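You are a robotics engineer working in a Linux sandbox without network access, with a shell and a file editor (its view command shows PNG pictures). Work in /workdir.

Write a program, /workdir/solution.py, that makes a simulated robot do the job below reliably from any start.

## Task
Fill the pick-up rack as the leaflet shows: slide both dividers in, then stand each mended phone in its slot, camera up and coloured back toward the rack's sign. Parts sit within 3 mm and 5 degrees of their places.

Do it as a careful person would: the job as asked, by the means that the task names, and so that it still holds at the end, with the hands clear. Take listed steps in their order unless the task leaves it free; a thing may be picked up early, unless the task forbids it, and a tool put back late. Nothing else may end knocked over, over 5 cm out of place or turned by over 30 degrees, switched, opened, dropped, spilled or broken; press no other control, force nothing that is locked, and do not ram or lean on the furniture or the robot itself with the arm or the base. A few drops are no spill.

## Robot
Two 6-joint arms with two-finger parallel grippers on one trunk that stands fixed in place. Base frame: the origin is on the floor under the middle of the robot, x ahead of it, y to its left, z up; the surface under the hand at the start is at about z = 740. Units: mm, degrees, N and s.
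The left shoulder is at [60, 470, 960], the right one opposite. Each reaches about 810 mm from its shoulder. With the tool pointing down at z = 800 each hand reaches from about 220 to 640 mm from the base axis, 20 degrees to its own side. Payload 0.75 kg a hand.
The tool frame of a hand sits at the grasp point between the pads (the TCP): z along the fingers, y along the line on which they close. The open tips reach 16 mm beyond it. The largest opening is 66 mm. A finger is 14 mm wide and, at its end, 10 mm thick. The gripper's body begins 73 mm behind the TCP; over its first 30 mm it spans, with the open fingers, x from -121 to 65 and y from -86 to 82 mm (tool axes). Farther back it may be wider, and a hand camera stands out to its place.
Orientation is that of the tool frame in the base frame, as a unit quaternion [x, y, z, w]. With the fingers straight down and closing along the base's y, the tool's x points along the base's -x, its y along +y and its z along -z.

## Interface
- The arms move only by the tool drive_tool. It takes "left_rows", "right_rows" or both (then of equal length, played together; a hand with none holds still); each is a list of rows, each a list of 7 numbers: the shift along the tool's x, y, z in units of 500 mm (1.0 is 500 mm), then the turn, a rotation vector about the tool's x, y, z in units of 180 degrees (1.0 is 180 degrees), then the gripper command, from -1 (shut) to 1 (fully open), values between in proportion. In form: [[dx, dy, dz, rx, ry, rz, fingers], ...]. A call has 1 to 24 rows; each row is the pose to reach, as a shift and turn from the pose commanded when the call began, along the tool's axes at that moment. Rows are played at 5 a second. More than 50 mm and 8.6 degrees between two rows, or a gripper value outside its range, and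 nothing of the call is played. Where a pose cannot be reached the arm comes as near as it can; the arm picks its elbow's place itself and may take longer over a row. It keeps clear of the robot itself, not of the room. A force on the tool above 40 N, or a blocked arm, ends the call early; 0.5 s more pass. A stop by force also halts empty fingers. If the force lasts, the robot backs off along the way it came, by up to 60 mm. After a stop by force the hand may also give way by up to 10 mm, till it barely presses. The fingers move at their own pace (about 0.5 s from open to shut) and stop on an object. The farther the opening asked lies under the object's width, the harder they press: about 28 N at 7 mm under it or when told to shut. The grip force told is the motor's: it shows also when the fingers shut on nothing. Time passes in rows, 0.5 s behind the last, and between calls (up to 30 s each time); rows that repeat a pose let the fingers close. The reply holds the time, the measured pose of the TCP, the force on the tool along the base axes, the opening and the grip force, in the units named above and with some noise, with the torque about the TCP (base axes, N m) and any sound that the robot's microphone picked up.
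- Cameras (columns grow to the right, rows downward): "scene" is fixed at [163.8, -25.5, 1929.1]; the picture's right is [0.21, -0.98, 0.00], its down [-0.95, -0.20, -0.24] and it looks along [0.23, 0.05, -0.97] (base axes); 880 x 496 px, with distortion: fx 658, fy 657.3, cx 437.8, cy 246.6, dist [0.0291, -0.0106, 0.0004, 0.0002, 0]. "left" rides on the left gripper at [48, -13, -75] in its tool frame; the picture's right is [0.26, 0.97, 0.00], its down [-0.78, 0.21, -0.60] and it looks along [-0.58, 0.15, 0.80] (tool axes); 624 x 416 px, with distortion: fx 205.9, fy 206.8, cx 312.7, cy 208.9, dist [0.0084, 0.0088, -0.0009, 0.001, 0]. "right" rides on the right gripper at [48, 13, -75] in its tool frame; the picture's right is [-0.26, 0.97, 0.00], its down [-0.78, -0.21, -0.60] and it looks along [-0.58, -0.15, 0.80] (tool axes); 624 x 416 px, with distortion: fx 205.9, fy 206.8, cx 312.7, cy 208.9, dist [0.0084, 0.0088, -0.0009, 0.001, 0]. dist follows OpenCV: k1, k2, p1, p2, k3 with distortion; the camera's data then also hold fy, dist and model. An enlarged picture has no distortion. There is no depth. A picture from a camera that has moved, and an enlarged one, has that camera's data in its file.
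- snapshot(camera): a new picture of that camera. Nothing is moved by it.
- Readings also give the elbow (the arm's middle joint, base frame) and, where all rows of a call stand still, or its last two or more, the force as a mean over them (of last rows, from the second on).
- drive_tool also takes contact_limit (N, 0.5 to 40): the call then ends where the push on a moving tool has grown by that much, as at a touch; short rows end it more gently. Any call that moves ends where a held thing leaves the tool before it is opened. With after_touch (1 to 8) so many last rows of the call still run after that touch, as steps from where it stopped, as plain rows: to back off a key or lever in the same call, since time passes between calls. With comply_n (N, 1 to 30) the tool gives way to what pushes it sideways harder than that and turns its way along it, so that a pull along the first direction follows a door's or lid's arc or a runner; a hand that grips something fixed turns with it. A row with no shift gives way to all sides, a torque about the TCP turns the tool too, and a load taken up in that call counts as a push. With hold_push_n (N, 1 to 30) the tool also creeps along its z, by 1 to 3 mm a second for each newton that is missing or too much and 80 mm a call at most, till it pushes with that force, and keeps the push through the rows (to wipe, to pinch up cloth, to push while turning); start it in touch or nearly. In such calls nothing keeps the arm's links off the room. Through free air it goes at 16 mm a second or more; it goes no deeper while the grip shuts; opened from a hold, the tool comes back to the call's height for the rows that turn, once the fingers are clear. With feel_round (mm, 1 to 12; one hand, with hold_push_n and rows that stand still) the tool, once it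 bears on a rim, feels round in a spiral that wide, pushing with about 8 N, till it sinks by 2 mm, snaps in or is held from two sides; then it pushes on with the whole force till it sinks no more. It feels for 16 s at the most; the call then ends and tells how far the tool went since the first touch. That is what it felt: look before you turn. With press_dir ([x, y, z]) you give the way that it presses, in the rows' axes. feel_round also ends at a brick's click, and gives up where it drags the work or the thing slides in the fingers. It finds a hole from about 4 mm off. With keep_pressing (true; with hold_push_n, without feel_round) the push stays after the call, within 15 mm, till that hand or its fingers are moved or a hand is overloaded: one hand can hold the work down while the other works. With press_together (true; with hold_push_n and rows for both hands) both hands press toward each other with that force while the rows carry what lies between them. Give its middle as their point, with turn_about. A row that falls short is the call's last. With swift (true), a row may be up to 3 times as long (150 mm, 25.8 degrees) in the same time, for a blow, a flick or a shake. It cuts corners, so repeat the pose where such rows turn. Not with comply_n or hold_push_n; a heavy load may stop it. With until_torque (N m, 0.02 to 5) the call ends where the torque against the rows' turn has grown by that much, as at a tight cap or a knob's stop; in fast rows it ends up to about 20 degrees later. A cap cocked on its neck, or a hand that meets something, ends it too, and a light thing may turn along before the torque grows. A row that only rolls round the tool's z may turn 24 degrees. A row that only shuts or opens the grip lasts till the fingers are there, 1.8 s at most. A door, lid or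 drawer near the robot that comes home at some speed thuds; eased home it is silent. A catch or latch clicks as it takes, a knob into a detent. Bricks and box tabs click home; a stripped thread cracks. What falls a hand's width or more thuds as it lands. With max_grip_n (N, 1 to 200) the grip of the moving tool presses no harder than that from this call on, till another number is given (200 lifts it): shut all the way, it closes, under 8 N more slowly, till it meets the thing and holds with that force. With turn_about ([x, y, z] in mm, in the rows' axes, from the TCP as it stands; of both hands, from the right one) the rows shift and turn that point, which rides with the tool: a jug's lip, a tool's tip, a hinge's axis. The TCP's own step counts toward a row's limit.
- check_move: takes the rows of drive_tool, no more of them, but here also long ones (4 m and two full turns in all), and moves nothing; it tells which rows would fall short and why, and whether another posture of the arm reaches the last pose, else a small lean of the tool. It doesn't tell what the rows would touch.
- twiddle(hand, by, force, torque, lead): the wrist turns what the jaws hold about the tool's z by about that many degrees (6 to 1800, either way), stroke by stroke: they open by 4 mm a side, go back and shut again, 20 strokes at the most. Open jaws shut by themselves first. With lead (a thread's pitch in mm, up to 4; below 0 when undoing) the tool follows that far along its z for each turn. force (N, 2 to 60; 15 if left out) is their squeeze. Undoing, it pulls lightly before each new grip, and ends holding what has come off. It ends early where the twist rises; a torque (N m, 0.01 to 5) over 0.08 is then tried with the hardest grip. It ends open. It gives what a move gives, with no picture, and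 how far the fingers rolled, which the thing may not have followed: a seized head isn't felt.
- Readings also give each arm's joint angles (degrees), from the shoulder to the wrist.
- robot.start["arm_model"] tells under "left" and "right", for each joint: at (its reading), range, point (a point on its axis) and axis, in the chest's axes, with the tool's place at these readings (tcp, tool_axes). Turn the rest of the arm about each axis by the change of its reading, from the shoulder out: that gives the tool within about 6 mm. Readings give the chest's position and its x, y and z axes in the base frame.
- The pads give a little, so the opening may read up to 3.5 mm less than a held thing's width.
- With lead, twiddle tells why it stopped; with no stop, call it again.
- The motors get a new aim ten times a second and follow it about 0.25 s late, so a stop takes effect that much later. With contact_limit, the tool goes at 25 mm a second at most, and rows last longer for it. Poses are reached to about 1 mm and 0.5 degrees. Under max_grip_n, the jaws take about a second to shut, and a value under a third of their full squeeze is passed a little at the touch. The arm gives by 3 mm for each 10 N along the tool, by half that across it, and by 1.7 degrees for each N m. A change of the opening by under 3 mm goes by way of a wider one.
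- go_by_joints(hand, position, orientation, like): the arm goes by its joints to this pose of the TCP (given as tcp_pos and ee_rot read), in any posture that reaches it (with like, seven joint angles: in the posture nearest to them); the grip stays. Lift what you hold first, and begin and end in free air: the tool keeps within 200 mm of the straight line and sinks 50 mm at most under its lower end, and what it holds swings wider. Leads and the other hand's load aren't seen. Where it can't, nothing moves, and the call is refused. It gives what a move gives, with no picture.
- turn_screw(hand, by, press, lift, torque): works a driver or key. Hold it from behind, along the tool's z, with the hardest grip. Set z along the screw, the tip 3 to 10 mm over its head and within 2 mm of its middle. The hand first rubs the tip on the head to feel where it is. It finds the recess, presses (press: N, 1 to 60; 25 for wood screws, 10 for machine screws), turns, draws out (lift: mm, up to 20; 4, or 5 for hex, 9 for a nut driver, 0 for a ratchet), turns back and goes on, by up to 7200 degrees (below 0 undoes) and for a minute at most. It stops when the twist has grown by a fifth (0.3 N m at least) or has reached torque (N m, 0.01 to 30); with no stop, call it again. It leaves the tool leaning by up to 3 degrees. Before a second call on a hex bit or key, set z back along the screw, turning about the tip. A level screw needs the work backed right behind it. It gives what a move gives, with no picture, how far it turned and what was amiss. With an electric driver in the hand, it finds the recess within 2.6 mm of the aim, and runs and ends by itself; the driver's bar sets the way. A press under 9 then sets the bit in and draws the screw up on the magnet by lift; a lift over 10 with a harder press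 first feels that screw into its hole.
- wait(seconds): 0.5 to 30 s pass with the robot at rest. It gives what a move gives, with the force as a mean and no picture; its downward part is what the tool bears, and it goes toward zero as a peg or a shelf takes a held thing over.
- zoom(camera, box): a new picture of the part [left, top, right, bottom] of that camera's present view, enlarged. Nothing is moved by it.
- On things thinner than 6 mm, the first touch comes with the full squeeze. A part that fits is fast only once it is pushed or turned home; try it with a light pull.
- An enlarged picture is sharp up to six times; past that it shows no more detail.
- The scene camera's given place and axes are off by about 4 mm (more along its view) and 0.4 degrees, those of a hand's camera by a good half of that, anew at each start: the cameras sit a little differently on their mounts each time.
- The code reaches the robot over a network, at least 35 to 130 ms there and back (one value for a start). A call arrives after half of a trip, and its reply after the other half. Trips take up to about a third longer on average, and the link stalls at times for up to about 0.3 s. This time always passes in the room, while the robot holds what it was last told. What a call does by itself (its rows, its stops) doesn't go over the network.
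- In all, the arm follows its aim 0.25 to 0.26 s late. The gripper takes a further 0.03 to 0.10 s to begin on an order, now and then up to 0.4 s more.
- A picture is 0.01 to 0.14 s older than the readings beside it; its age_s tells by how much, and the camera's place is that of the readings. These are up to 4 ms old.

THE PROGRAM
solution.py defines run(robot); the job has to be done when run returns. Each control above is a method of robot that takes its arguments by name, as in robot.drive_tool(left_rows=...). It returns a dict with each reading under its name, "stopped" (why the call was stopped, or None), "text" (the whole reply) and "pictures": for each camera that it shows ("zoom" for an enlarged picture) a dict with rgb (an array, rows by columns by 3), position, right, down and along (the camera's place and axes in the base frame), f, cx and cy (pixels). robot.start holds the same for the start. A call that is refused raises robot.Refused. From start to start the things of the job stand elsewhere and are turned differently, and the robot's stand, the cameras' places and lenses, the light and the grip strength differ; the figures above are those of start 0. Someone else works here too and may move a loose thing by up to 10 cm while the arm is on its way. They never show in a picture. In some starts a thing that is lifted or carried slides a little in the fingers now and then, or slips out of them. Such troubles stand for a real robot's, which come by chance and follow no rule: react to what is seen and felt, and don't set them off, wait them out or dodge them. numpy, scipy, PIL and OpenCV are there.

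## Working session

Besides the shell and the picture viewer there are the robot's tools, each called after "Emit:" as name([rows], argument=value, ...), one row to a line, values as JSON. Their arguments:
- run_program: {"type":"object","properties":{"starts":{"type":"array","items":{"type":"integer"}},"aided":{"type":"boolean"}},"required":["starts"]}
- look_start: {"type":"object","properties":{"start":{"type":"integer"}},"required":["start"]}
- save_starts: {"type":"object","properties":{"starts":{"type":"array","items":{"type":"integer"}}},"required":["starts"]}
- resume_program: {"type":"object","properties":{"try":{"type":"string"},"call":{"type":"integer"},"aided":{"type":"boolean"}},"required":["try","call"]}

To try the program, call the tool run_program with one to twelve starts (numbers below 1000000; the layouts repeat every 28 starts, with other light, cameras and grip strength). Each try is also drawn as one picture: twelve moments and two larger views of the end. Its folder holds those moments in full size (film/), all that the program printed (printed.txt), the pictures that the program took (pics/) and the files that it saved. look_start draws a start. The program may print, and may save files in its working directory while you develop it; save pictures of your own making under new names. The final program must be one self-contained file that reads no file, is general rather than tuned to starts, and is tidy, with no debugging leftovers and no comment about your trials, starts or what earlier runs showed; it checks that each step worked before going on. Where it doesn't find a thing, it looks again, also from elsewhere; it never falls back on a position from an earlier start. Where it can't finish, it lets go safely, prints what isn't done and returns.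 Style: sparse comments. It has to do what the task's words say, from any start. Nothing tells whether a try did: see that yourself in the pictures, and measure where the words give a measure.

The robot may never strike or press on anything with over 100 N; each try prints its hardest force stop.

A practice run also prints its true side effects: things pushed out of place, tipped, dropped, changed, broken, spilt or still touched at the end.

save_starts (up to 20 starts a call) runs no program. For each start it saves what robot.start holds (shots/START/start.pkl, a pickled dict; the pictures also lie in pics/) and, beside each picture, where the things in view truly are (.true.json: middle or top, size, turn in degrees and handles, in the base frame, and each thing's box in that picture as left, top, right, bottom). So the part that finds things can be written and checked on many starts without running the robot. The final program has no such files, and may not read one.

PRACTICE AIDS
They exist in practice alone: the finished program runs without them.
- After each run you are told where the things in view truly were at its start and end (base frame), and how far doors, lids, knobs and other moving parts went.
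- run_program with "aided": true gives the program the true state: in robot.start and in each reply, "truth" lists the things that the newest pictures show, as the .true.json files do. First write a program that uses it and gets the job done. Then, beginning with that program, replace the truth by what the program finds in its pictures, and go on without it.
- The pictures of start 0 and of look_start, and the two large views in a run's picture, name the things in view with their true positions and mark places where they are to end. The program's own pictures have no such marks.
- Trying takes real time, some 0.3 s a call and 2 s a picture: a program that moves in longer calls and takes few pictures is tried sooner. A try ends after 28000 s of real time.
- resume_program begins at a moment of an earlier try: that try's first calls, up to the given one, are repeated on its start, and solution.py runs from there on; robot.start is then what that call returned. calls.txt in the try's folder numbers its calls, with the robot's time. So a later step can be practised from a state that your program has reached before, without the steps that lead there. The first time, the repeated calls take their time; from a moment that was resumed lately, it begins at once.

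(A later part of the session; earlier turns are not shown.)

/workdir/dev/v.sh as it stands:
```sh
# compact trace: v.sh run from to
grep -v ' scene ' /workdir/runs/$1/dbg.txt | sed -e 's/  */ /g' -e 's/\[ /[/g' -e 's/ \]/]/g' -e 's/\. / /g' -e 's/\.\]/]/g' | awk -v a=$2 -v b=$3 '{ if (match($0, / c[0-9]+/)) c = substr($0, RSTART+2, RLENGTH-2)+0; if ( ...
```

Emit:
run_program(starts=[1,5,10,9,0,2], aided=true)

```text
start 1: the program ran to its end; ended at 1818 s after 1370 calls; force stops 2, the hardest at 41 N; side effects: none; picture: runs/017_start1/film.png
truly, at the start (base frame, mm): pick-up rack middle [518.0, -257.0, 788.0], turned -64.0 degrees; rack divider middle [318.0, -81.0, 796.0], turned -59.0 degrees; rack divider middle [338.0, -115.0, 796.0], turned -59.0 degrees; white mended phone middle [362.0, 214.0, 755.0], turned -89.0 degrees; blue mended phone middle [608.0, 239.0, 755.0], turned 82.0 degrees; orange mended phone middle [359.0, 34.0, 755.0], turned -90.0 degrees; green mended phone middle [594.0, 60.0, 755.0], turned -97.0 degrees; pink mended phone middle [364.0, 304.0, 755.0], turned -89.0 degrees; black mended phone middle [615.0, 329.0, 755.0], turned 82.0 degrees; red mended phone middle [360.0, 124.0, 755.0], turned 90.0 degrees; yellow mended phone middle [601.0, 150.0, 755.0], turned -97.0 degrees; purple mended phone middle [586.0, -30.0, 755.0], turned -93.0 degrees; divider stand middle [329.0, -99.0, 752.0], turned -59.0 degrees; short phone mat middle [361.0, 169.0, 745.0], turned -91.0 degrees
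truly, at the end (base frame, mm): pick-up rack middle [534.0, -248.0, 788.0], turned -64.0 degrees; rack divider middle [553.0, -286.0, 800.0], turned -64.0 degrees; rack divider middle [516.0, -211.0, 800.0], turned -63.0 degrees; white mended phone middle [533.0, -156.0, 846.0], turned -64.0 degrees; blue mended phone middle [571.0, -232.0, 846.0], turned -64.0 degrees; orange mended phone middle [609.0, -306.0, 846.0], turned -64.0 degrees; green mended phone middle [498.0, -172.0, 828.0], turned -64.0 degrees; pink mended phone middle [535.0, -247.0, 828.0], turned -64.0 degrees; black mended phone middle [571.0, -325.0, 828.0], turned -64.0 degrees; red mended phone middle [461.0, -190.0, 810.0], turned -64.0 degrees; yellow mended phone middle [498.0, -266.0, 810.0], turned -64.0 degrees; purple mended phone middle [535.0, -340.0, 810.0], turned -64.0 degrees; mailer right front ear middle [317.0, 705.0, 741.0], turned to -0.0 degrees (shut 90.0, open 0.0); mailer right outer wall middle [405.0, 694.0, 741.0], turned to -0.0 degrees (shut 90.0, open 0.0); mailer right wall top middle [405.0, 658.0, 741.0], turned to 0.0 degrees (shut 90.0, open 0.0); mailer front wall middle [316.0, 825.0, 741.0], turned to 0.0 degrees (shut 90.0, open 0.0)
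truly, parts that move: mailer right front ear turns from 90 (shut) to 0 (open) degrees: -0 at the start, -0 to -0 on the way, -0 at the end; mailer right outer wall turns from 90 (shut) to 0 (open) degrees: -0 at the start, -0 to -0 on the way, -0 at the end; mailer right wall top turns from 90 (shut) to 0 (open) degrees: 0 at the start, 0 to 0 on the way, 0 at the end; mailer right inner wall turns from 90 (shut) to 0 (open) degrees: 0 at the start, 0 to 0 on the way, 0 at the end; mailer front wall turns from 90 (shut) to 0 (open) degrees: 0 at the start, 0 to 0 on the way, 0 at the end
Trying again: a move was refused: row 1 steps farther than a row can; nothing moved.
Trying again: a move was refused: row 1 steps farther than a row can; nothing moved.
Leaving it for later: a move was refused: row 1 steps farther than a row can; nothing moved.
Trying again: a move was refused: row 1 steps farther than a row can; nothing moved.
Trying again: a move was refused: row 1 steps farther than a row can; nothing moved.
Trying again: a move was refused: row 1 steps farther than a row can; nothing moved.
Trying again: a move was refused: row 1 steps farther than a row can; nothing moved.
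Trying again: the fingers do not get round the yellow phone.
Trying again: the rack is not where it was.
Trying again: the rack is not where it was.
Trying again: the rack is not where it was.
Trying again: the rack is not where it was.
Leaving it for later: the rack is not where it was.
Not in place: white phone, green phone, pink phone, black phone, red phone, yellow phone, purple phone.
calls 1370 real 2278 sim 1817.8

start 5: the program ran to its end; ended at 1036 s after 822 calls; force stops 0; side effects: none; picture: runs/017_start5/film.png
truly, at the start (base frame, mm): pick-up rack middle [471.0, -333.0, 788.0], turned -56.0 degrees; rack divider middle [351.0, -79.0, 796.0], turned -115.0 degrees; rack divider middle [334.0, -116.0, 796.0], turned -115.0 degrees; white mended phone middle [351.0, 183.0, 755.0], turned -88.0 degrees; blue mended phone middle [513.0, 184.0, 755.0], turned 87.0 degrees; orange mended phone middle [351.0, 3.0, 755.0], turned -89.0 degrees; green mended phone middle [513.0, 4.0, 755.0], turned -92.0 degrees; pink mended phone middle [330.0, 287.0, 755.0], turned 93.0 degrees; black mended phone middle [472.0, 270.0, 755.0], turned 88.0 degrees; red mended phone middle [351.0, 93.0, 755.0], turned 91.0 degrees; yellow mended phone middle [513.0, 94.0, 755.0], turned -92.0 degrees; purple mended phone middle [514.0, -86.0, 755.0], turned -88.0 degrees; short phone mat middle [351.0, 138.0, 745.0], turned -90.0 degrees; long phone mat middle [513.0, 94.0, 745.0], turned -90.0 degrees; divider stand middle [342.0, -99.0, 752.0], turned -115.0 degrees; charger middle [328.0, 384.0, 750.0], turned -94.0 degrees
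truly, at the end (base frame, mm): pick-up rack middle [478.0, -325.0, 788.0], turned -60.0 degrees; rack divider middle [500.0, -361.0, 800.0], turned -60.0 degrees; rack divider middle [458.0, -289.0, 800.0], turned -59.0 degrees; white mended phone middle [469.0, -232.0, 846.0], turned -60.0 degrees; blue mended phone middle [513.0, -306.0, 846.0], turned -59.0 degrees; orange mended phone middle [556.0, -377.0, 846.0], turned -59.0 degrees; green mended phone middle [438.0, -253.0, 828.0], turned -60.0 degrees; pink mended phone middle [478.0, -325.0, 828.0], turned -59.0 degrees; black mended phone middle [521.0, -399.0, 828.0], turned -60.0 degrees; red mended phone middle [402.0, -273.0, 810.0], turned -60.0 degrees; yellow mended phone middle [443.0, -346.0, 810.0], turned -60.0 degrees; purple mended phone middle [487.0, -419.0, 810.0], turned -60.0 degrees; mailer right front ear middle [317.0, 655.0, 741.0], turned to -0.0 degrees (shut 90.0, open 0.0); mailer front wall middle [316.0, 775.0, 741.0], turned to 0.0 degrees (shut 90.0, open 0.0); mailer right outer wall middle [405.0, 644.0, 741.0], turned to -0.0 degrees (shut 90.0, open 0.0); mailer middle [405.0, 775.0, 741.0], turned -90.0 degrees
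truly, parts that move: mailer right front ear turns from 90 (shut) to 0 (open) degrees: -0 at the start, -0 to -0 on the way, -0 at the end; mailer front wall turns from 90 (shut) to 0 (open) degrees: 0 at the start, 0 to 0 on the way, 0 at the end; mailer right outer wall turns from 90 (shut) to 0 (open) degrees: -0 at the start, -0 to -0 on the way, -0 at the end; mailer right inner wall turns from 90 (shut) to 0 (open) degrees: 0 at the start, 0 to 0 on the way, 0 at the end
Trying again: the fingers do not get round the green phone.
Trying again: a move was refused: row 1 steps farther than a row can; nothing moved.
Trying again: a move was refused: row 1 steps farther than a row can; nothing moved.
Trying again: a move was refused: row 1 steps farther than a row can; nothing moved.
Trying again: a move was refused: row 1 steps farther than a row can; nothing moved.
Leaving it for later: a move was refused: row 1 steps farther than a row can; nothing moved.
Trying again: a move was refused: row 1 steps farther than a row can; nothing moved.
Trying again: a move was refused: row 1 steps farther than a row can; nothing moved.
Trying again: a move was refused: row 1 steps farther than a row can; nothing moved.
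Trying again: the white phone does not stand in its slot.
The rack is filled.
calls 822 real 1436 sim 1036.0

start 10: the program ran to its end; ended at 1130 s after 877 calls; force stops 0; side effects: none; picture: runs/017_start10/film.png
truly, at the start (base frame, mm): pick-up rack middle [494.0, -357.0, 788.0], turned -24.0 degrees; rack divider middle [346.0, -165.0, 796.0], turned -105.0 degrees; rack divider middle [335.0, -203.0, 796.0], turned -105.0 degrees; white mended phone middle [315.0, 178.0, 755.0], turned -68.0 degrees; blue mended phone middle [599.0, 174.0, 755.0], turned 76.0 degrees; orange mended phone middle [356.0, -14.0, 755.0], turned -91.0 degrees; green mended phone middle [566.0, -3.0, 755.0], turned -103.0 degrees; pink mended phone middle [315.0, 282.0, 753.0], turned 95.0 degrees; black mended phone middle [616.0, 263.0, 755.0], turned 76.0 degrees; red mended phone middle [360.0, 76.0, 755.0], turned 89.0 degrees; yellow mended phone middle [582.0, 86.0, 755.0], turned -103.0 degrees; purple mended phone middle [620.0, -159.0, 746.0], turned 144.0 degrees; short phone mat middle [361.0, 121.0, 745.0], turned -92.0 degrees; divider stand middle [340.0, -186.0, 752.0], turned -105.0 degrees; long phone mat middle [582.0, 86.0, 745.0], turned -101.0 degrees; charger middle [328.0, 384.0, 750.0], turned -94.0 degrees
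truly, at the end (base frame, mm): pick-up rack middle [495.0, -356.0, 788.0], turned -24.0 degrees; rack divider middle [457.0, -339.0, 800.0], turned -24.0 degrees; rack divider middle [534.0, -373.0, 800.0], turned -24.0 degrees; white mended phone middle [435.0, -287.0, 846.0], turned -24.0 degrees; blue mended phone middle [511.0, -321.0, 846.0], turned -24.0 degrees; orange mended phone middle [588.0, -355.0, 846.0], turned -24.0 degrees; green mended phone middle [418.0, -323.0, 828.0], turned -24.0 degrees; pink mended phone middle [494.0, -356.0, 828.0], turned -24.0 degrees; black mended phone middle [571.0, -391.0, 828.0], turned -24.0 degrees; red mended phone middle [403.0, -358.0, 810.0], turned -24.0 degrees; yellow mended phone middle [477.0, -393.0, 810.0], turned -24.0 degrees; purple mended phone middle [555.0, -428.0, 810.0], turned -24.0 degrees; mailer right front ear middle [317.0, 655.0, 741.0], turned to -0.0 degrees (shut 90.0, open 0.0); mailer front wall middle [316.0, 775.0, 741.0], turned to 0.0 degrees (shut 90.0, open 0.0); mailer right outer wall middle [405.0, 644.0, 741.0], turned to -0.0 degrees (shut 90.0, open 0.0); mailer middle [405.0, 775.0, 741.0], turned -90.0 degrees
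truly, parts that move: mailer right front ear turns from 90 (shut) to 0 (open) degrees: -0 at the start, -0 to -0 on the way, -0 at the end; mailer front wall turns from 90 (shut) to 0 (open) degrees: 0 at the start, 0 to 0 on the way, 0 at the end; mailer right outer wall turns from 90 (shut) to 0 (open) degrees: -0 at the start, -0 to -0 on the way, -0 at the end; mailer right inner wall turns from 90 (shut) to 0 (open) degrees: 0 at the start, 0 to 0 on the way, 0 at the end
Trying again: the fingers do not get round the pink phone.
Trying again: the fingers do not get round the pink phone.
Trying again: the fingers do not get round the pink phone.
Trying again: the fingers do not get round the pink phone.
Trying again: the fingers do not get round the pink phone.
Leaving it for later: the fingers do not get round the pink phone.
Trying again: the rack is not where it was.
Trying again: the fingers do not get round the pink phone.
Trying again: the fingers do not get round the pink phone.
Trying again: the fingers do not get round the pink phone.
Trying again: the blue phone seems to be beside its slot.
Not in place: orange phone.
calls 877 real 1533 sim 1130.0

start 9: the program ran to its end; ended at 869 s after 629 calls; force stops 1, the hardest at 40 N; side effects: none; picture: runs/017_start9/film.png
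truly, at the start (base frame, mm): pick-up rack middle [391.0, -397.0, 788.0], turned -41.0 degrees; rack divider middle [352.0, -160.0, 796.0], turned -78.0 degrees; rack divider middle [361.0, -199.0, 796.0], turned -78.0 degrees; white mended phone middle [370.0, 102.0, 755.0], turned -93.0 degrees; blue mended phone middle [562.0, 56.0, 755.0], turned 91.0 degrees; orange mended phone middle [365.0, -81.0, 755.0], turned -96.0 degrees; green mended phone middle [593.0, -136.0, 753.0], turned 144.0 degrees; pink mended phone middle [378.0, 192.0, 755.0], turned -93.0 degrees; black mended phone middle [607.0, 197.0, 750.0], turned 81.0 degrees; red mended phone middle [362.0, 12.0, 755.0], turned 86.0 degrees; yellow mended phone middle [538.0, -21.0, 755.0], turned -94.0 degrees; purple mended phone middle [618.0, -423.0, 744.0], turned 171.0 degrees; mailer right outer wall middle [405.0, 544.0, 741.0], turned to -0.0 degrees (shut 90.0, open 0.0); mailer middle [405.0, 675.0, 741.0], turned -90.0 degrees; mailer right front ear middle [317.0, 555.0, 741.0], turned to -0.0 degrees (shut 90.0, open 0.0); mailer right wall top middle [405.0, 508.0, 741.0], turned to 0.0 degrees (shut 90.0, open 0.0)
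truly, at the end (base frame, mm): pick-up rack middle [391.0, -397.0, 788.0], turned -41.0 degrees; rack divider middle [360.0, -369.0, 800.0], turned -41.0 degrees; rack divider middle [422.0, -424.0, 800.0], turned -41.0 degrees; white mended phone middle [353.0, -313.0, 846.0], turned -41.0 degrees; blue mended phone middle [417.0, -367.0, 846.0], turned -41.0 degrees; orange mended phone middle [480.0, -422.0, 846.0], turned -41.0 degrees; green mended phone middle [326.0, -342.0, 828.0], turned -41.0 degrees; pink mended phone middle [389.0, -395.0, 828.0], turned -41.0 degrees; black mended phone middle [453.0, -451.0, 828.0], turned -42.0 degrees; red mended phone middle [302.0, -372.0, 810.0], turned -41.0 degrees; yellow mended phone middle [364.0, -428.0, 810.0], turned -42.0 degrees; purple mended phone middle [426.0, -482.0, 810.0], turned -41.0 degrees; mailer front wall middle [316.0, 675.0, 741.0], turned to 0.0 degrees (shut 90.0, open 0.0); mailer left front ear middle [317.0, 795.0, 741.0], turned to -0.0 degrees (shut 90.0, open 0.0); mailer middle [405.0, 675.0, 741.0], turned -90.0 degrees; mailer right front ear middle [317.0, 555.0, 741.0], turned to -0.0 degrees (shut 90.0, open 0.0)
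truly, parts that move: mailer right outer wall turns from 90 (shut) to 0 (open) degrees: -0 at the start, -0 to -0 on the way, -0 at the end; mailer right front ear turns from 90 (shut) to 0 (open) degrees: -0 at the start, -0 to -0 on the way, -0 at the end; mailer right wall top turns from 90 (shut) to 0 (open) degrees: 0 at the start, 0 to 0 on the way, 0 at the end; mailer front wall turns from 90 (shut) to 0 (open) degrees: 0 at the start, 0 to 0 on the way, 0 at the end; mailer left front ear turns from 90 (shut) to 0 (open) degrees: -0 at the start, -0 to -0 on the way, -0 at the end; mailer right inner wall turns from 90 (shut) to 0 (open) degrees: 0 at the start, 0 to 0 on the way, 0 at the end; mailer right back ear turns from 90 (shut) to 0 (open) degrees: 0 at the start, 0 to 0 on the way, 0 at the end; mailer right lid wing turns from 90 (shut) to 0 (open) degrees: 0 at the start, 0 to 0 on the way, 0 at the end
Trying again: the fingers do not get round the black phone.
Trying again: the fingers did not get the purple phone.
The rack is filled.
calls 629 real 1174 sim 869.2

start 0: the program ran to its end; ended at 109 s after 96 calls; force stops 1, the hardest at 40 N; side effects: wr divider is still touched; picture: runs/017_start0/film.png
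truly, at the start (base frame, mm): pick-up rack middle [576.0, -218.0, 788.0], turned 83.0 degrees; rack divider middle [350.0, -47.0, 796.0], turned -76.0 degrees; rack divider middle [360.0, -85.0, 796.0], turned -76.0 degrees; white mended phone middle [344.0, 251.0, 755.0], turned -89.0 degrees; blue mended phone middle [592.0, 277.0, 755.0], turned 87.0 degrees; orange mended phone middle [341.0, 71.0, 755.0], turned -90.0 degrees; green mended phone middle [591.0, 97.0, 755.0], turned -92.0 degrees; pink mended phone middle [295.0, 369.0, 754.0], turned 180.0 degrees; black mended phone middle [679.0, 368.0, 751.0], turned -83.0 degrees; red mended phone middle [342.0, 161.0, 755.0], turned 90.0 degrees; yellow mended phone middle [592.0, 187.0, 755.0], turned -92.0 degrees; purple mended phone middle [591.0, 7.0, 755.0], turned -88.0 degrees; mailer right front ear middle [317.0, 755.0, 741.0], turned to -0.0 degrees (shut 90.0, open 0.0); mailer right wall top middle [405.0, 708.0, 741.0], turned to 0.0 degrees (shut 90.0, open 0.0); mailer right outer wall middle [405.0, 744.0, 741.0], turned to -0.0 degrees (shut 90.0, open 0.0); mailer right inner wall middle [405.0, 673.0, 741.0], turned to 0.0 degrees (shut 90.0, open 0.0)
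truly, at the end (base frame, mm): pick-up rack middle [576.0, -218.0, 788.0], turned 83.0 degrees; rack divider middle [588.0, -177.0, 869.0], turned 83.0 degrees; rack divider middle [359.0, -86.0, 796.0], turned -75.0 degrees; white mended phone middle [344.0, 251.0, 755.0], turned -89.0 degrees; blue mended phone middle [592.0, 277.0, 755.0], turned 87.0 degrees; orange mended phone middle [341.0, 71.0, 755.0], turned -90.0 degrees; green mended phone middle [591.0, 97.0, 755.0], turned -92.0 degrees; pink mended phone middle [295.0, 369.0, 754.0], turned 180.0 degrees; black mended phone middle [679.0, 368.0, 751.0], turned -83.0 degrees; red mended phone middle [342.0, 161.0, 755.0], turned 90.0 degrees; yellow mended phone middle [592.0, 187.0, 755.0], turned -92.0 degrees; purple mended phone middle [591.0, 7.0, 755.0], turned -88.0 degrees; divider stand middle [355.0, -69.0, 752.0], turned -75.0 degrees; mailer right front ear middle [317.0, 755.0, 741.0], turned to -0.0 degrees (shut 90.0, open 0.0); mailer right wall top middle [405.0, 708.0, 741.0], turned to 0.0 degrees (shut 90.0, open 0.0); mailer right inner wall middle [405.0, 673.0, 741.0], turned to 0.0 degrees (shut 90.0, open 0.0)
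truly, parts that move: mailer right front ear turns from 90 (shut) to 0 (open) degrees: -0 at the start, -0 to -0 on the way, -0 at the end; mailer right wall top turns from 90 (shut) to 0 (open) degrees: 0 at the start, 0 to 0 on the way, 0 at the end; mailer right outer wall turns from 90 (shut) to 0 (open) degrees: -0 at the start, -0 to -0 on the way, -0 at the end; mailer right inner wall turns from 90 (shut) to 0 (open) degrees: 0 at the start, 0 to 0 on the way, 0 at the end
Trying again: the right hand has met something.
Trying again: the right arm cannot get there in a straight line.
Trying again: the right arm cannot get there in a straight line.
Trying again: the right arm cannot get there in a straight line.
Trying again: the right arm cannot get there in a straight line.
Giving up: the right arm cannot get there in a straight line.
Trying again: the right arm cannot get there in a straight line.
Trying again: the right arm cannot get there in a straight line.
Trying again: the right arm cannot get there in a straight line.
Trying again: the right arm cannot get there in a straight line.
Trying again: the right arm cannot get there in a straight line.
The hands are not clear: the right arm cannot get there in a straight line.
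Not in place: left divider, right divider, white phone, blue phone, orange phone, green phone, pink phone, black phone, red phone, yellow phone, purple phone.
calls 96 real 201 sim 109.0

start 2: the program ran to its end; ended at 173 s after 165 calls; force stops 0; side effects: none; picture: runs/017_start2/film.png
truly, at the start (base frame, mm): pick-up rack middle [407.0, -388.0, 788.0], turned -33.0 degrees; rack divider middle [338.0, -192.0, 796.0], turned -93.0 degrees; rack divider middle [336.0, -232.0, 796.0], turned -93.0 degrees; white mended phone middle [370.0, 115.0, 755.0], turned -88.0 degrees; blue mended phone middle [576.0, 93.0, 755.0], turned 78.0 degrees; orange mended phone middle [370.0, -65.0, 755.0], turned -89.0 degrees; green mended phone middle [597.0, -68.0, 755.0], turned 53.0 degrees; pink mended phone middle [348.0, 227.0, 755.0], turned -170.0 degrees; black mended phone middle [682.0, 216.0, 750.0], turned -88.0 degrees; red mended phone middle [332.0, 21.0, 755.0], turned -86.0 degrees; yellow mended phone middle [517.0, -173.0, 755.0], turned -110.0 degrees; purple mended phone middle [631.0, -375.0, 744.0], turned 14.0 degrees; short phone mat middle [370.0, 70.0, 745.0], turned -90.0 degrees; long phone mat middle [561.0, 4.0, 745.0], turned -99.0 degrees; divider stand middle [337.0, -214.0, 752.0], turned -93.0 degrees; charger middle [328.0, 334.0, 750.0], turned -94.0 degrees
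truly, at the end (base frame, mm): pick-up rack middle [407.0, -388.0, 788.0], turned -33.0 degrees; rack divider middle [338.0, -192.0, 796.0], turned -93.0 degrees; rack divider middle [336.0, -232.0, 796.0], turned -93.0 degrees; white mended phone middle [370.0, 115.0, 755.0], turned -88.0 degrees; blue mended phone middle [576.0, 93.0, 755.0], turned 78.0 degrees; orange mended phone middle [370.0, -65.0, 755.0], turned -89.0 degrees; green mended phone middle [597.0, -68.0, 755.0], turned 53.0 degrees; pink mended phone middle [348.0, 227.0, 755.0], turned -170.0 degrees; black mended phone middle [682.0, 216.0, 750.0], turned -88.0 degrees; red mended phone middle [332.0, 21.0, 755.0], turned -86.0 degrees; yellow mended phone middle [517.0, -173.0, 755.0], turned -110.0 degrees; purple mended phone middle [631.0, -375.0, 744.0], turned 14.0 degrees; mailer front wall middle [316.0, 725.0, 741.0], turned to 0.0 degrees (shut 90.0, open 0.0); mailer right front ear middle [317.0, 605.0, 741.0], turned to -0.0 degrees (shut 90.0, open 0.0); mailer middle [405.0, 725.0, 741.0], turned -90.0 degrees; mailer right outer wall middle [405.0, 594.0, 741.0], turned to -0.0 degrees (shut 90.0, open 0.0)
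truly, parts that move: mailer front wall turns from 90 (shut) to 0 (open) degrees: 0 at the start, 0 to 0 on the way, 0 at the end; mailer right front ear turns from 90 (shut) to 0 (open) degrees: -0 at the start, -0 to -0 on the way, -0 at the end; mailer right outer wall turns from 90 (shut) to 0 (open) degrees: -0 at the start, -0 to -0 on the way, -0 at the end; mailer left front ear turns from 90 (shut) to 0 (open) degrees: -0 at the start, -0 to -0 on the way, -0 at the end; mailer right inner wall turns from 90 (shut) to 0 (open) degrees: 0 at the start, 0 to 0 on the way, 0 at the end; mailer right wall top turns from 90 (shut) to 0 (open) degrees: 0 at the start, 0 to 0 on the way, 0 at the end
Trying again: the right divider is not where it was.
Trying again: the right divider is not where it was.
Trying again: the right divider is not where it was.
Trying again: the right divider is not where it was.
Trying again: the right divider is not where it was.
Giving up: the right divider is not where it was.
Not in place: left divider, right divider, white phone, blue phone, orange phone, green phone, pink phone, black phone, red phone, yellow phone, purple phone.
calls 165 real 345 sim 173.2
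```

```bash
cd /workdir/dev; sh v.sh 017_start0 66 96 170 | head -50; grep "divider q" ../runs/017_start2/dbg.txt | sed 's/  */ /g' | cut -c1-150 | sed -n '1,30p'
```

```text
 go c75-77 right at [240.3 7.3 914.8] q [85 45 59 -47 96 117] off [-2.4 5.1 -6.9 -1.5 -1.1 0.9] w 66.2
 f074 c78 right right divider q 0.43 col 0.2 d [1.5 7.4 -0.6 -0.1 -1.2 0.9] err [0.5 2.4 -0.5] yaw -179.2 (tilt 2/2)
 f075 c78 right right divider q 0.55 col 0.2 d [-0.1 -6.2 2.5 0.1 1.3 1.4] err [2 1.5 2.6] yaw 1.3 (tilt 2/2)
 grip c79 right 26.0 w 26.3 0.0
 go c79-81 right at [382.3 -33.2 916.1] q [52 53 34 2 104 -145] off [-2.3 -1.7 -3 0.3 0.3 -0.6] w 26.3
 f076 c82 right right divider q 0.81 col 0.9 d [-2.6 1.1 -0.5 -0.1 0.2 -0.7] err [2.4 4.1 2.1] yaw 0.7 (tilt 2/2)
 line c83 right off [1.5 -0.8 -4.6 0.4 0.6 0.5] F [20.1 26.6 0.8] w 26.3
 f077 c84 right right divider q 0.81 col 0.7 d [0.3 -0.4 -0.2 -0.2 0 -0] err [2.2 3.7 1.9] yaw 0.6 (tilt 2/2)
 line c85 right off [-0.1 -0.8 -1 0 0.1 -0.1] F [20.3 25.4 -0.4] w 26.3
 line c86 right off [-0.1 1.9 -0.5 -0.1 -0 0] F [20.5 25.6 -2.4] w 26.3
 grip c87 right 0 w 2.2 28.0
 HOLD right flat final tip [-0 21 84.5] dir [0 -1.7 -9.8] q [52 51 51 2 89 -145]
 line c88 right off [-0 -1 -2.6 0.1 -0.1 -0.5] F [-0.4 -0.9 -8.5] w 2.2 foot [96.9 245 46]
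 f078 c89 right right divider q 0.83 col 0.5 d [-0.7 -0.5 0 -0.3 0.6 -0.2] err [2.6 4 1.5] yaw 0.2 (tilt 1/1)
 f079 c89 right right divider q 0.83 col 0.5 d [-0.8 -0.8 -1 -0.3 0.5 -0.2] err [2.2 4 0.5] yaw 0.1 (tilt 1/1)
 > insert 89 t 96.2 right divider
 go c89-91 right at [564 -170.5 958.2] q [33 49 33 -8 92 37] off [-1.1 0.6 -0.5 -0.2 0.3 -0.2] w 2.2
 f080 c92 right right divider q 0.84 col 0.6 d [-0.1 0.3 -0 0.2 0.3 -0.4] err [1.6 6.5 3.5] yaw -0.2 (tilt 1/1)
 f081 c92 right right divider q 0.84 col 0.4 d [0.1 1.5 0.7 0.6 0.2 -0.4] err [0.9 6.7 4.3] yaw -0.3 (tilt 1/1)
 f082 c93 right rack q 0.78 d [0.8 -1 2.5 -0.3 0.4 0.1] err [3.6 5.3 2] yaw -0.1 (tilt 0/0)
 line c94 right off [1.8 1.4 -0.8 -0.5 0.4 -0.2] F [-28.5 -17.7 -6.9] w 2.2 foot [2.2 -0.4 91.4]
 line c95 right off [0.2 -0.3 -0.5 0.3 0.2 -0.1] F [-27.1 -16.5 -5.9] w 2.2 foot [-0.9 -2.3 91.4]
 STOPPED 96 stopped in row 3 (right hand): the force on the tool passed its limit at 40 N (the readings are from after the stop); the commanded pose is now the measured o
Trying again: the right hand has met something.
 > recover 96 t 109.0
Trying again: the right arm cannot get there in a straight line.
 > recover 96 t 109.0
Trying again: the right arm cannot get there in a straight line.
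 > recover 96 t 109.0
Trying again: the right arm cannot get there in a straight line.
 > recover 96 t 109.0
Trying again: the right arm cannot get there in a straight line.
 > recover 96 t 109.0
Giving up: the right arm cannot get there in a straight line.
Trying again: the right arm cannot get there in a straight line.
 > recover 96 t 109.0
Trying again: the right arm cannot get there in a straight line.
 > recover 96 t 109.0
Trying again: the right arm cannot get there in a straight line.
 > recover 96 t 109.0
Trying again: the right arm cannot get there in a straight line.
 > recover 96 t 109.0
Trying again: the right arm cannot get there in a straight line.
 > recover 96 t 109.0
The hands are not clear: the right arm cannot get there in a straight line.
Not in place: left divider, right divider, white phone, blue phone, orange phone, green phone, pink phone, black phone, red phone, yellow phone, purple phone.
 f017 c20 scene left divider q 0.85 col 0.6 d [ 2.4 0.7 -3.1 -0. -2.2 -0.2] err [-7.8 -1. -3.1] yaw -0.2 (tilt 2/2)
 f018 c20 scene left divider q 0.62 col 0.6 d [-5.7 6.4 -1.4 -0.5 4.7 -5.7] err [-15.2 -1.6 -1.5] yaw 174.3 (tilt 5/2)
 f019 c21 scene right divider q 0.70 col 0.5 d [-3.2 2.5 -0.7 -0.3 4.2 -1.6] err [-8.2 -2.2 -0.8] yaw 176.4 (tilt 4/2)
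 f020 c21 scene right divider q 0.84 col 0.5 d [ 0.2 -1.9 -3.4 0. -2.1 1.8] err [-7.4 -1.1 -3.5] yaw -0.2 (tilt 2/2)
 f057 c71 scene left divider q 0.84 col 0.6 d [ 2.1 1.6 -1.8 0.4 -1.8 -0.1] err [ 5.2 1.4 -1.8] yaw -0.1 (tilt 2/2)
 f058 c71 scene left divider q 0.62 col 0.6 d [-5.7 6.5 -1.6 -0.5 4.3 -5.6] err [-2.8 0.6 -1.7] yaw 174.4 (tilt 4/2)
 f059 c72 scene right divider q 0.78 col 0.5 d [-5.7 -2.3 2.3 0.1 5.5 -0.5] err [11.9 -1.4 2.1] yaw 177.5 (tilt 6/2)
 f060 c72 scene right divider q 0.83 col 0.5 d [ 0.2 -3.4 -3.3 0.4 -1.7 2. ] err [ 5.9 1.2 -3.4] yaw -0.0 (tilt 2/2)
 f062 c74 right right divider q 0.42 col 0.3 d [-2.8 1.2 3.5 -0.1 3. 2.7] err [7.1 1.3 0.1] yaw 2.7 (tilt 1/2)
 f063 c74 right right divider q 0.35 col 0.3 d [-1.1 -1.8 0.8 -0.2 3. 0.4] err [ 7.4 2.7 -2.7] yaw -179.6 (tilt 5/2)
 f077 c89 scene left divider q 0.84 col 0.6 d [ 2.1 1.6 -1.8 0.4 -1.8 -0.1] err [ 5.2 1.4 -1.8] yaw -0.1 (tilt 2/2)
 f078 c89 scene left divider q 0.62 col 0.6 d [-5.7 6.5 -1.6 -0.5 4.3 -5.6] err [-2.8 0.6 -1.7] yaw 174.4 (tilt 4/2)
 f079 c90 scene right divider q 0.66 col 0.5 d [-2.5 8.6 -2.5 -0.6 3.3 -1.9] err [-2. 0.8 -2.6] yaw 176.1 (tilt 3/2)
 f080 c90 scene right divider q 0.83 col 0.5 d [-0.1 -1. -2.9 0.4 -1.7 2. ] err [ 5.8 1.2 -2.9] yaw -0.0 (tilt 2/2)
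 f082 c92 right right divider q 0.38 col 0.3 d [-3.8 0.7 3.5 -0. 3. 3. ] err [6.5 2.3 0.4] yaw 3.0 (tilt 1/2)
 f083 c92 right right divider q 0.36 col 0.3 d [ 0.7 -1.1 1.9 -0.3 1.9 0.5] err [ 6.6 3.6 -1.1] yaw -179.5 (tilt 4/2)
 f097 c107 scene left divider q 0.84 col 0.6 d [ 2.1 1.6 -1.8 0.4 -1.8 -0.1] err [ 5.2 1.4 -1.8] yaw -0.1 (tilt 2/2)
 f098 c107 scene left divider q 0.62 col 0.6 d [-5.7 6.5 -1.6 -0.5 4.3 -5.6] err [-2.8 0.6 -1.8] yaw 174.4 (tilt 4/2)
 f099 c108 scene right divider q 0.80 col 0.5 d [-5.8 -2.3 2.1 0.1 5.5 -0.5] err [11.8 -1.5 1.8] yaw 177.5 (tilt 6/2)
 f100 c108 scene right divider q 0.83 col 0.5 d [ 0.2 -3.4 -3.3 0.4 -1.7 2. ] err [ 5.9 1.2 -3.3] yaw -0.0 (tilt 2/2)
 f102 c110 right right divider q 0.44 col 0.2 d [-3. 0.4 3.5 -0.1 3. 2.8] err [6.2 1.6 0.1] yaw 2.7 (tilt 1/2)
 f103 c110 right right divider q 0.35 col 0.3 d [ 0.2 -0.9 2.4 -0.3 1.7 0.4] err [ 6.3 2.9 -1.1] yaw -179.7 (tilt 3/2)
 f117 c125 scene left divider q 0.84 col 0.6 d [ 2.1 1.6 -1.8 0.4 -1.8 -0.1] err [ 5.2 1.4 -1.8] yaw -0.1 (tilt 2/2)
 f118 c125 scene left divider q 0.63 col 0.6 d [-5.7 6.5 -1.6 -0.5 4.3 -5.6] err [-2.8 0.6 -1.8] yaw 174.4 (tilt 4/2)
 f119 c126 scene right divider q 0.80 col 0.5 d [-5.8 -2.6 1.8 0.1 5.5 -0.5] err [12.1 -1.5 1.5] yaw 177.5 (tilt 6/2)
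 f120 c126 scene right divider q 0.83 col 0.5 d [ 0.2 -3.4 -3.3 0.4 -1.7 2. ] err [ 5.9 1.2 -3.3] yaw -0.0 (tilt 2/2)
 f122 c128 right right divider q 0.45 col 0.2 d [ 0.4 1.6 3.3 -0. 1.1 2.1] err [ 7.3 -0.2 0. ] yaw 2.1 (tilt 1/2)
 f123 c128 right right divider q 0.43 col 0.2 d [ 0.5 -1. 3.1 -0.1 0.3 0.1] err [ 6.7 2. -0.3] yaw -179.9 (tilt 2/2)
 f137 c143 scene left divider q 0.59 col 0.6 d [-2.6 9.9 -2.8 -0.5 4.8 -3.3] err [ 1.5 -0.4 -3. ] yaw 174.7 (tilt 5/2)
 f138 c143 scene left divider q 0.84 col 0.6 d [-2. -5.8 -3.3 0.5 -1.8 1.9] err [ 5.6 1.2 -3.3] yaw -0.1 (tilt 2/2)
```

```bash
cd /workdir/dev; wc -l p[0-9]_*.py; cat p1_geom.py p2_things.py p3_arm.py
```

```text
  153 p1_geom.py
   51 p2_things.py
   76 p3_arm.py
  314 p4_vision.py
   93 p5_scene.py
  262 p6_control.py
  181 p7_plan.py
  235 p8_bench.py
  632 p9_job.py
 1997 total
from collections import namedtuple
from functools import cached_property, lru_cache
from itertools import product
from types import SimpleNamespace

import cv2
import numpy as np
from scipy.fft import irfft2, next_fast_len, rfft2
from scipy.linalg import block_diag
from scipy.ndimage import gaussian_filter1d, maximum_filter1d
from scipy.sparse.csgraph import dijkstra
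from scipy.spatial import ConvexHull
from scipy.spatial.transform import Rotation

# ---------------------------------------------------------------- poses


def rot(vector):
    return cv2.Rodrigues(np.radians(np.asarray(vector, float)))[0]


def rx(angle):
    return rot([angle, 0, 0])


def ry(angle):
    return rot([0, angle, 0])


def rz(angle):
    return rot([0, 0, angle])


def rotvec(R):
    return np.degrees(Rotation.from_matrix(R[..., :3, :3]).as_rotvec())


def pose(R=None, p=(0, 0, 0)):
    T = np.eye(4)
    if R is not None:
        T[:3, :3] = R
    T[:3, 3] = p
    return T


def shift(x=0.0, y=0.0, z=0.0):
    return pose(None, (x, y, z))


def inv(T):
    return np.linalg.inv(T)


def apply(T, points):
    moved = np.asarray(points, float) @ T[..., :3, :3].swapaxes(-1, -2)
    return moved + (T[:3, 3] if T.ndim == 2 else T[..., None, :3, 3])


def twist(d):
    return pose(rot(d[3:]), d[:3])


def untwist(T):
    return np.concatenate([T[..., :3, 3], rotvec(T)], -1)


def apart(A, B):
    return np.linalg.norm(A[:3, 3] - B[:3, 3]), np.linalg.norm(rotvec(A[:3, :3].T @ B[:3, :3]))


def between(A, B, share):
    turn = rot(share * rotvec(A[:3, :3].T @ B[:3, :3]))
    return pose(A[:3, :3] @ turn, A[:3, 3] + share * (B[:3, 3] - A[:3, 3]))


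def heading(T):
    return np.degrees(np.arctan2(T[1, 0], T[0, 0]))


def unit(v):
    return v / (np.linalg.norm(v, axis=-1, keepdims=True) + 1e-12)


def wrap(angle):
    return (angle + 180) % 360 - 180


# ---------------------------------------------------------------- solids


def box(x0, x1, y0, y1, z0, z1):
    return np.array([(x, y, z) for x in (x0, x1) for y in (y0, y1) for z in (z0, z1)], float)


def prism(outline, x0, x1):
    return np.array([(x, y, z) for x in (x0, x1) for y, z in outline], float)


def lattice(corners, spacing):
    """Points all through a box-like piece."""
    points = corners.reshape(2, 2, 2, 3)
    for axis, step in enumerate(np.broadcast_to(spacing, 3)):
        a, b = np.split(points, 2, axis)
        count = int(np.linalg.norm(b - a, axis=-1).max() / step) + 2
        points = np.concatenate([a + share * (b - a) for share in np.linspace(0, 1, count)], axis)
    return points.reshape(-1, 3)


class Solid:
    """A union of convex pieces, each given by its corners."""

    def __init__(self, corners):
        self.corners = list(corners)
        self.points = np.vstack(corners)
        self.hulls = [ConvexHull(piece) for piece in corners]
        self.pieces = [h.equations[np.unique(h.equations.round(4) + 0.0, axis=0, return_index=True)[1]]
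                       for h in self.hulls]
        self.planes = np.vstack(self.pieces)
        self.first = np.cumsum([0] + [len(p) for p in self.pieces])

    @cached_property
    def edges(self):
        """For each edge its ends, the normals of its two faces and the middle of its piece."""
        return np.array([np.vstack([h.points[np.delete(ends, k)], h.equations[[i, j], :3], h.points.mean(0)])
                         for h in self.hulls for i, ends in enumerate(h.simplices)
                         for k, j in enumerate(h.neighbors[i])
                         if j > i and h.equations[i, :3] @ h.equations[j, :3] < 0.99])

    def cast(self, origin, rays):
        """Distance factor and plane number of the first hit of each ray (inf and -1 for none)."""
        rays = np.ascontiguousarray(rays.T, np.float32)
        best = np.full(rays.shape[1], np.inf, np.float32)
        face = np.full(rays.shape[1], -1)
        for planes, first in zip(self.pieces, self.first):
            height = (planes[:, :3] @ origin + planes[:, 3]).astype(np.float32)
            front = np.flatnonzero(height > 0)
            if not len(front):
                continue
            rate = (-planes[:, :3].T / np.where(abs(height) < 1e-6, -1e-6, height)).T.astype(np.float32) @ rays
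            enter = rate[front].min(0)
            hit = np.flatnonzero((enter > np.maximum(rate[height <= 0].max(0), 1e-9)) & (enter > 1 / best))
            best[hit] = 1 / enter[hit]
            face[hit] = first + front[rate[front][:, hit].argmin(0)]
        return best, face

    def distance(self, points):
        """Signed distance, on the short side outside corners."""
        flat = np.ascontiguousarray(points.reshape(-1, 3).T, np.float32)
        nearest = np.full(flat.shape[1], np.inf, np.float32)
        for planes in self.pieces:
            planes = planes.astype(np.float32)
            np.minimum(nearest, (planes[:, :3] @ flat + planes[:, 3:]).max(0), out=nearest)
        return nearest.reshape(points.shape[:-1])


# ---------------------------------------------------------------- the things

TABLE = 740.0
LEAFLET = (("white", "blue", "orange"), ("green", "pink", "black"), ("red", "yellow", "purple"))
COLOURS = {
    "white": (227, 222, 210), "blue": (66, 108, 198), "orange": (250, 148, 72),
    "green": (72, 150, 90), "pink": (220, 150, 175), "black": (56, 55, 54),
    "red": (202, 55, 61), "yellow": (246, 224, 76), "purple": (118, 74, 168),
    "divider": (128, 84, 52), "finger": (30, 30, 30), "rack": (190, 186, 118), "table": (95, 130, 104),
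    "printer": (64, 71, 72), "screen": (35, 35, 37),
}
SLOT_X, SLOT_Y, GROOVE_X = (-83.4, 0.0, 83.4), (40.0, 0.0, -40.0), 41.7
STEPS, SLOT_FLOORS, GROOVE_FLOOR = (93.0, 82.2, 64.3, 46.3), (44.0, 26.0, 8.0), 8.0


def rack_solid():
    """Origin on the table under its middle; y points from the sign to the back."""
    foot, wide = 3.5, 58.3
    end = [(-wide, foot), (-wide, 50.1), (40.1, 97), (wide, 97), (wide, foot)]
    pieces = [prism(end, -129, -122.7), prism(end, 122.7, 129), box(-128, 128, -57, 57, foot, 8),
              box(-128, 128, -wide + 0.01, -54.9, foot, STEPS[3] - 2.7),
              box(-128, 128, 54.9, wide - 0.01, foot, STEPS[0] - 2.7)]
    for a, b in (-122.7, -44), (-39.4, 39.4), (44, 122.7):
        for (c, d), top in zip(((46.1, wide), (6.1, 33.9), (-33.9, -6.1), (-wide, -46.1)), STEPS):
            pieces.append(np.vstack([box(a, b, c, d, foot, top - 2.7),
                                     box(a + 1.25, b - 1.25, c + 2.25, d - 2.25, top - 1, top)]))
    return Solid(pieces)


def phone_solid(wide=29.4, long=62.5, thick=3.5, radius=8.8):
    """Origin in its middle; y points to the camera end, z out of the coloured back."""
    arc = np.radians(np.linspace(0, 90, 5))
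    return Solid([np.array([(sx * (wide + radius * (np.cos(a) - 1)), sy * (long + radius * (np.sin(a) - 1)), z)
                            for a in arc for sx in (-1, 1) for sy in (-1, 1) for z in (-thick, thick)])])


def divider_solid(low=56.6, knee=24.0, long=52.5, high=104.0):
    """Origin in the middle of its foot; y points to the high end."""
    outline = [(-long, 0), (-long, low), (knee, high), (long - 6, high), (long, high - 6), (long, 0)]
    return Solid([prism(outline, -1.5, 1.5)])


def fingers_solid(opening, grow=0.0, tip=(-1.5, 8.45, 0, 2, 16.2), root=(-22.3, 20.9, 5.45, 27.9, -45)):
    levels = [tip[:4] + (tip[4] + grow,), root, root[:4] + (-70,)]
    return Solid([np.array([(x, side * (opening / 2 + y), z) for x0, x1, y0, y1, z in levels
                            for x in (x0 - grow, x1 + grow) for y in (y0 - grow, y1 + grow)]) for side in (-1, 1)])


RACK, PHONE, DIVIDER = rack_solid(), phone_solid(), divider_solid()


# ---------------------------------------------------------------- arm geometry

SIDES = ("left", "right")
SHOULDER = {"left": np.array([60.0, 470, 960]), "right": np.array([60.0, -470, 960])}
MIRROR = {"left": np.array([-1, 1, 1, -1, 1, -1]), "right": np.ones(6)}
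UPPER, FORE, HAND, BEND = 305.94, 300.0, 199.7, 11.31


def turns(axis, angles):
    a = np.radians(angles)
    i, j = (axis + 1) % 3, (axis + 2) % 3
    R = np.zeros(np.shape(a) + (3, 3))
    R[..., axis, axis] = 1
    R[..., i, i] = R[..., j, j] = np.cos(a)
    R[..., j, i], R[..., i, j] = np.sin(a), -np.sin(a)
    return R


def links(side, q):
    """Elbow, wrist and tool pose for rows of six joint angles."""
    base = turns(2, q[..., 0])
    elbow = SHOULDER[side] + UPPER * (base @ turns(1, q[..., 1] + BEND))[..., 2]
    fore = base @ turns(1, q[..., 1] + q[..., 2])
    wrist = elbow + FORE * fore[..., 2]
    T = np.zeros(q.shape[:-1] + (4, 4))
    T[..., :3, :3] = fore @ turns(2, q[..., 3]) @ turns(1, q[..., 4]) @ turns(2, q[..., 5])
    T[..., :3, 3] = wrist + HAND * T[..., :3, 2]
    T[..., 3, 3] = 1
    return elbow, wrist, T


def forward(side, q):
    return links(side, q)[2]


def inverse(side, T):
    """Joint angles with the wrist bent forward; out of reach, the elbow comes out straight."""
    w = T[..., :3, 3] - HAND * T[..., :3, 2] - SHOULDER[side]
    d = np.linalg.norm(w, axis=-1)
    elbow = np.arccos(np.clip((d * d - UPPER ** 2 - FORE ** 2) / (2 * UPPER * FORE), -1, 1))
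    lean = np.arccos(w[..., 2] / d) - np.arctan2(FORE * np.sin(elbow), UPPER + FORE * np.cos(elbow))
    swing = np.arctan2(w[..., 1], w[..., 0])
    fore = turns(2, np.degrees(swing)) @ turns(1, np.degrees(lean + elbow))
    M = fore.swapaxes(-1, -2) @ T[..., :3, :3]
    q = [swing, lean, elbow, np.arctan2(M[..., 1, 2], M[..., 0, 2]), np.arccos(np.clip(M[..., 2, 2], -1, 1)),
         np.arctan2(M[..., 2, 1], -M[..., 2, 0])]
    return np.degrees(np.stack(q, -1)) + [0, -BEND, BEND, 0, 0, 0]


LOWEST, HIGHEST = np.array([-120, -95, 22, -168, 14, -169]), np.array([120, 68, 165, 168, 121, 169])
OPEN, PAD_X, TIP = 66.0, 3.5, 16.2
RAILS = [np.array([(x, y, z) for y, xs in ((0, (-38, 33)), (end, (-22, 22))) for x in xs for z in (-100, -73)])
         for end in (-82, 82)]
BODY = [box(33, 66, -29, 29, -97, -69), box(-41, 33, -24, 24, -130, -83), box(-120, -41, -32, 32, -140, -90),
        box(-38, 38, -42, 42, -165, -130)]
Hand = namedtuple("Hand", "solid fingers body")


@lru_cache(None)
def hand_model(opening):
    levels = (PAD_X - 6, PAD_X + 6, 3.5, TIP), (-27, 27, 28, -46), (-24, 24, 29, -73)
    tips, roots = ([np.array([(level[i], side * (opening / 2 + k * level[2]), level[3])
                              for i in (0, 1) for k in (0, 1) for level in pair]) for side in (-1, 1)]
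                   for pair in (levels[:2], levels[1:]))
    body = [lattice(piece, 30) for piece in roots + BODY] + [lattice(piece, (12, 40, 30)) for piece in RAILS]
    return Hand(Solid(tips + roots + RAILS + BODY), np.vstack([lattice(piece, (20, 30, 9)) for piece in tips]),
                np.vstack(body))


def strain(q):
    """How awkward postures are; infinite beyond the joints' ranges."""
    room = np.minimum(q - LOWEST, HIGHEST - q)
    cost = (np.clip(1 - room / [20, 9, 28, 25, 16, 25], 0, 1) ** 2) @ [3, 5, 10, 3, 4, 3]
    return np.where((room >= 0).all(-1), cost, np.inf)
```

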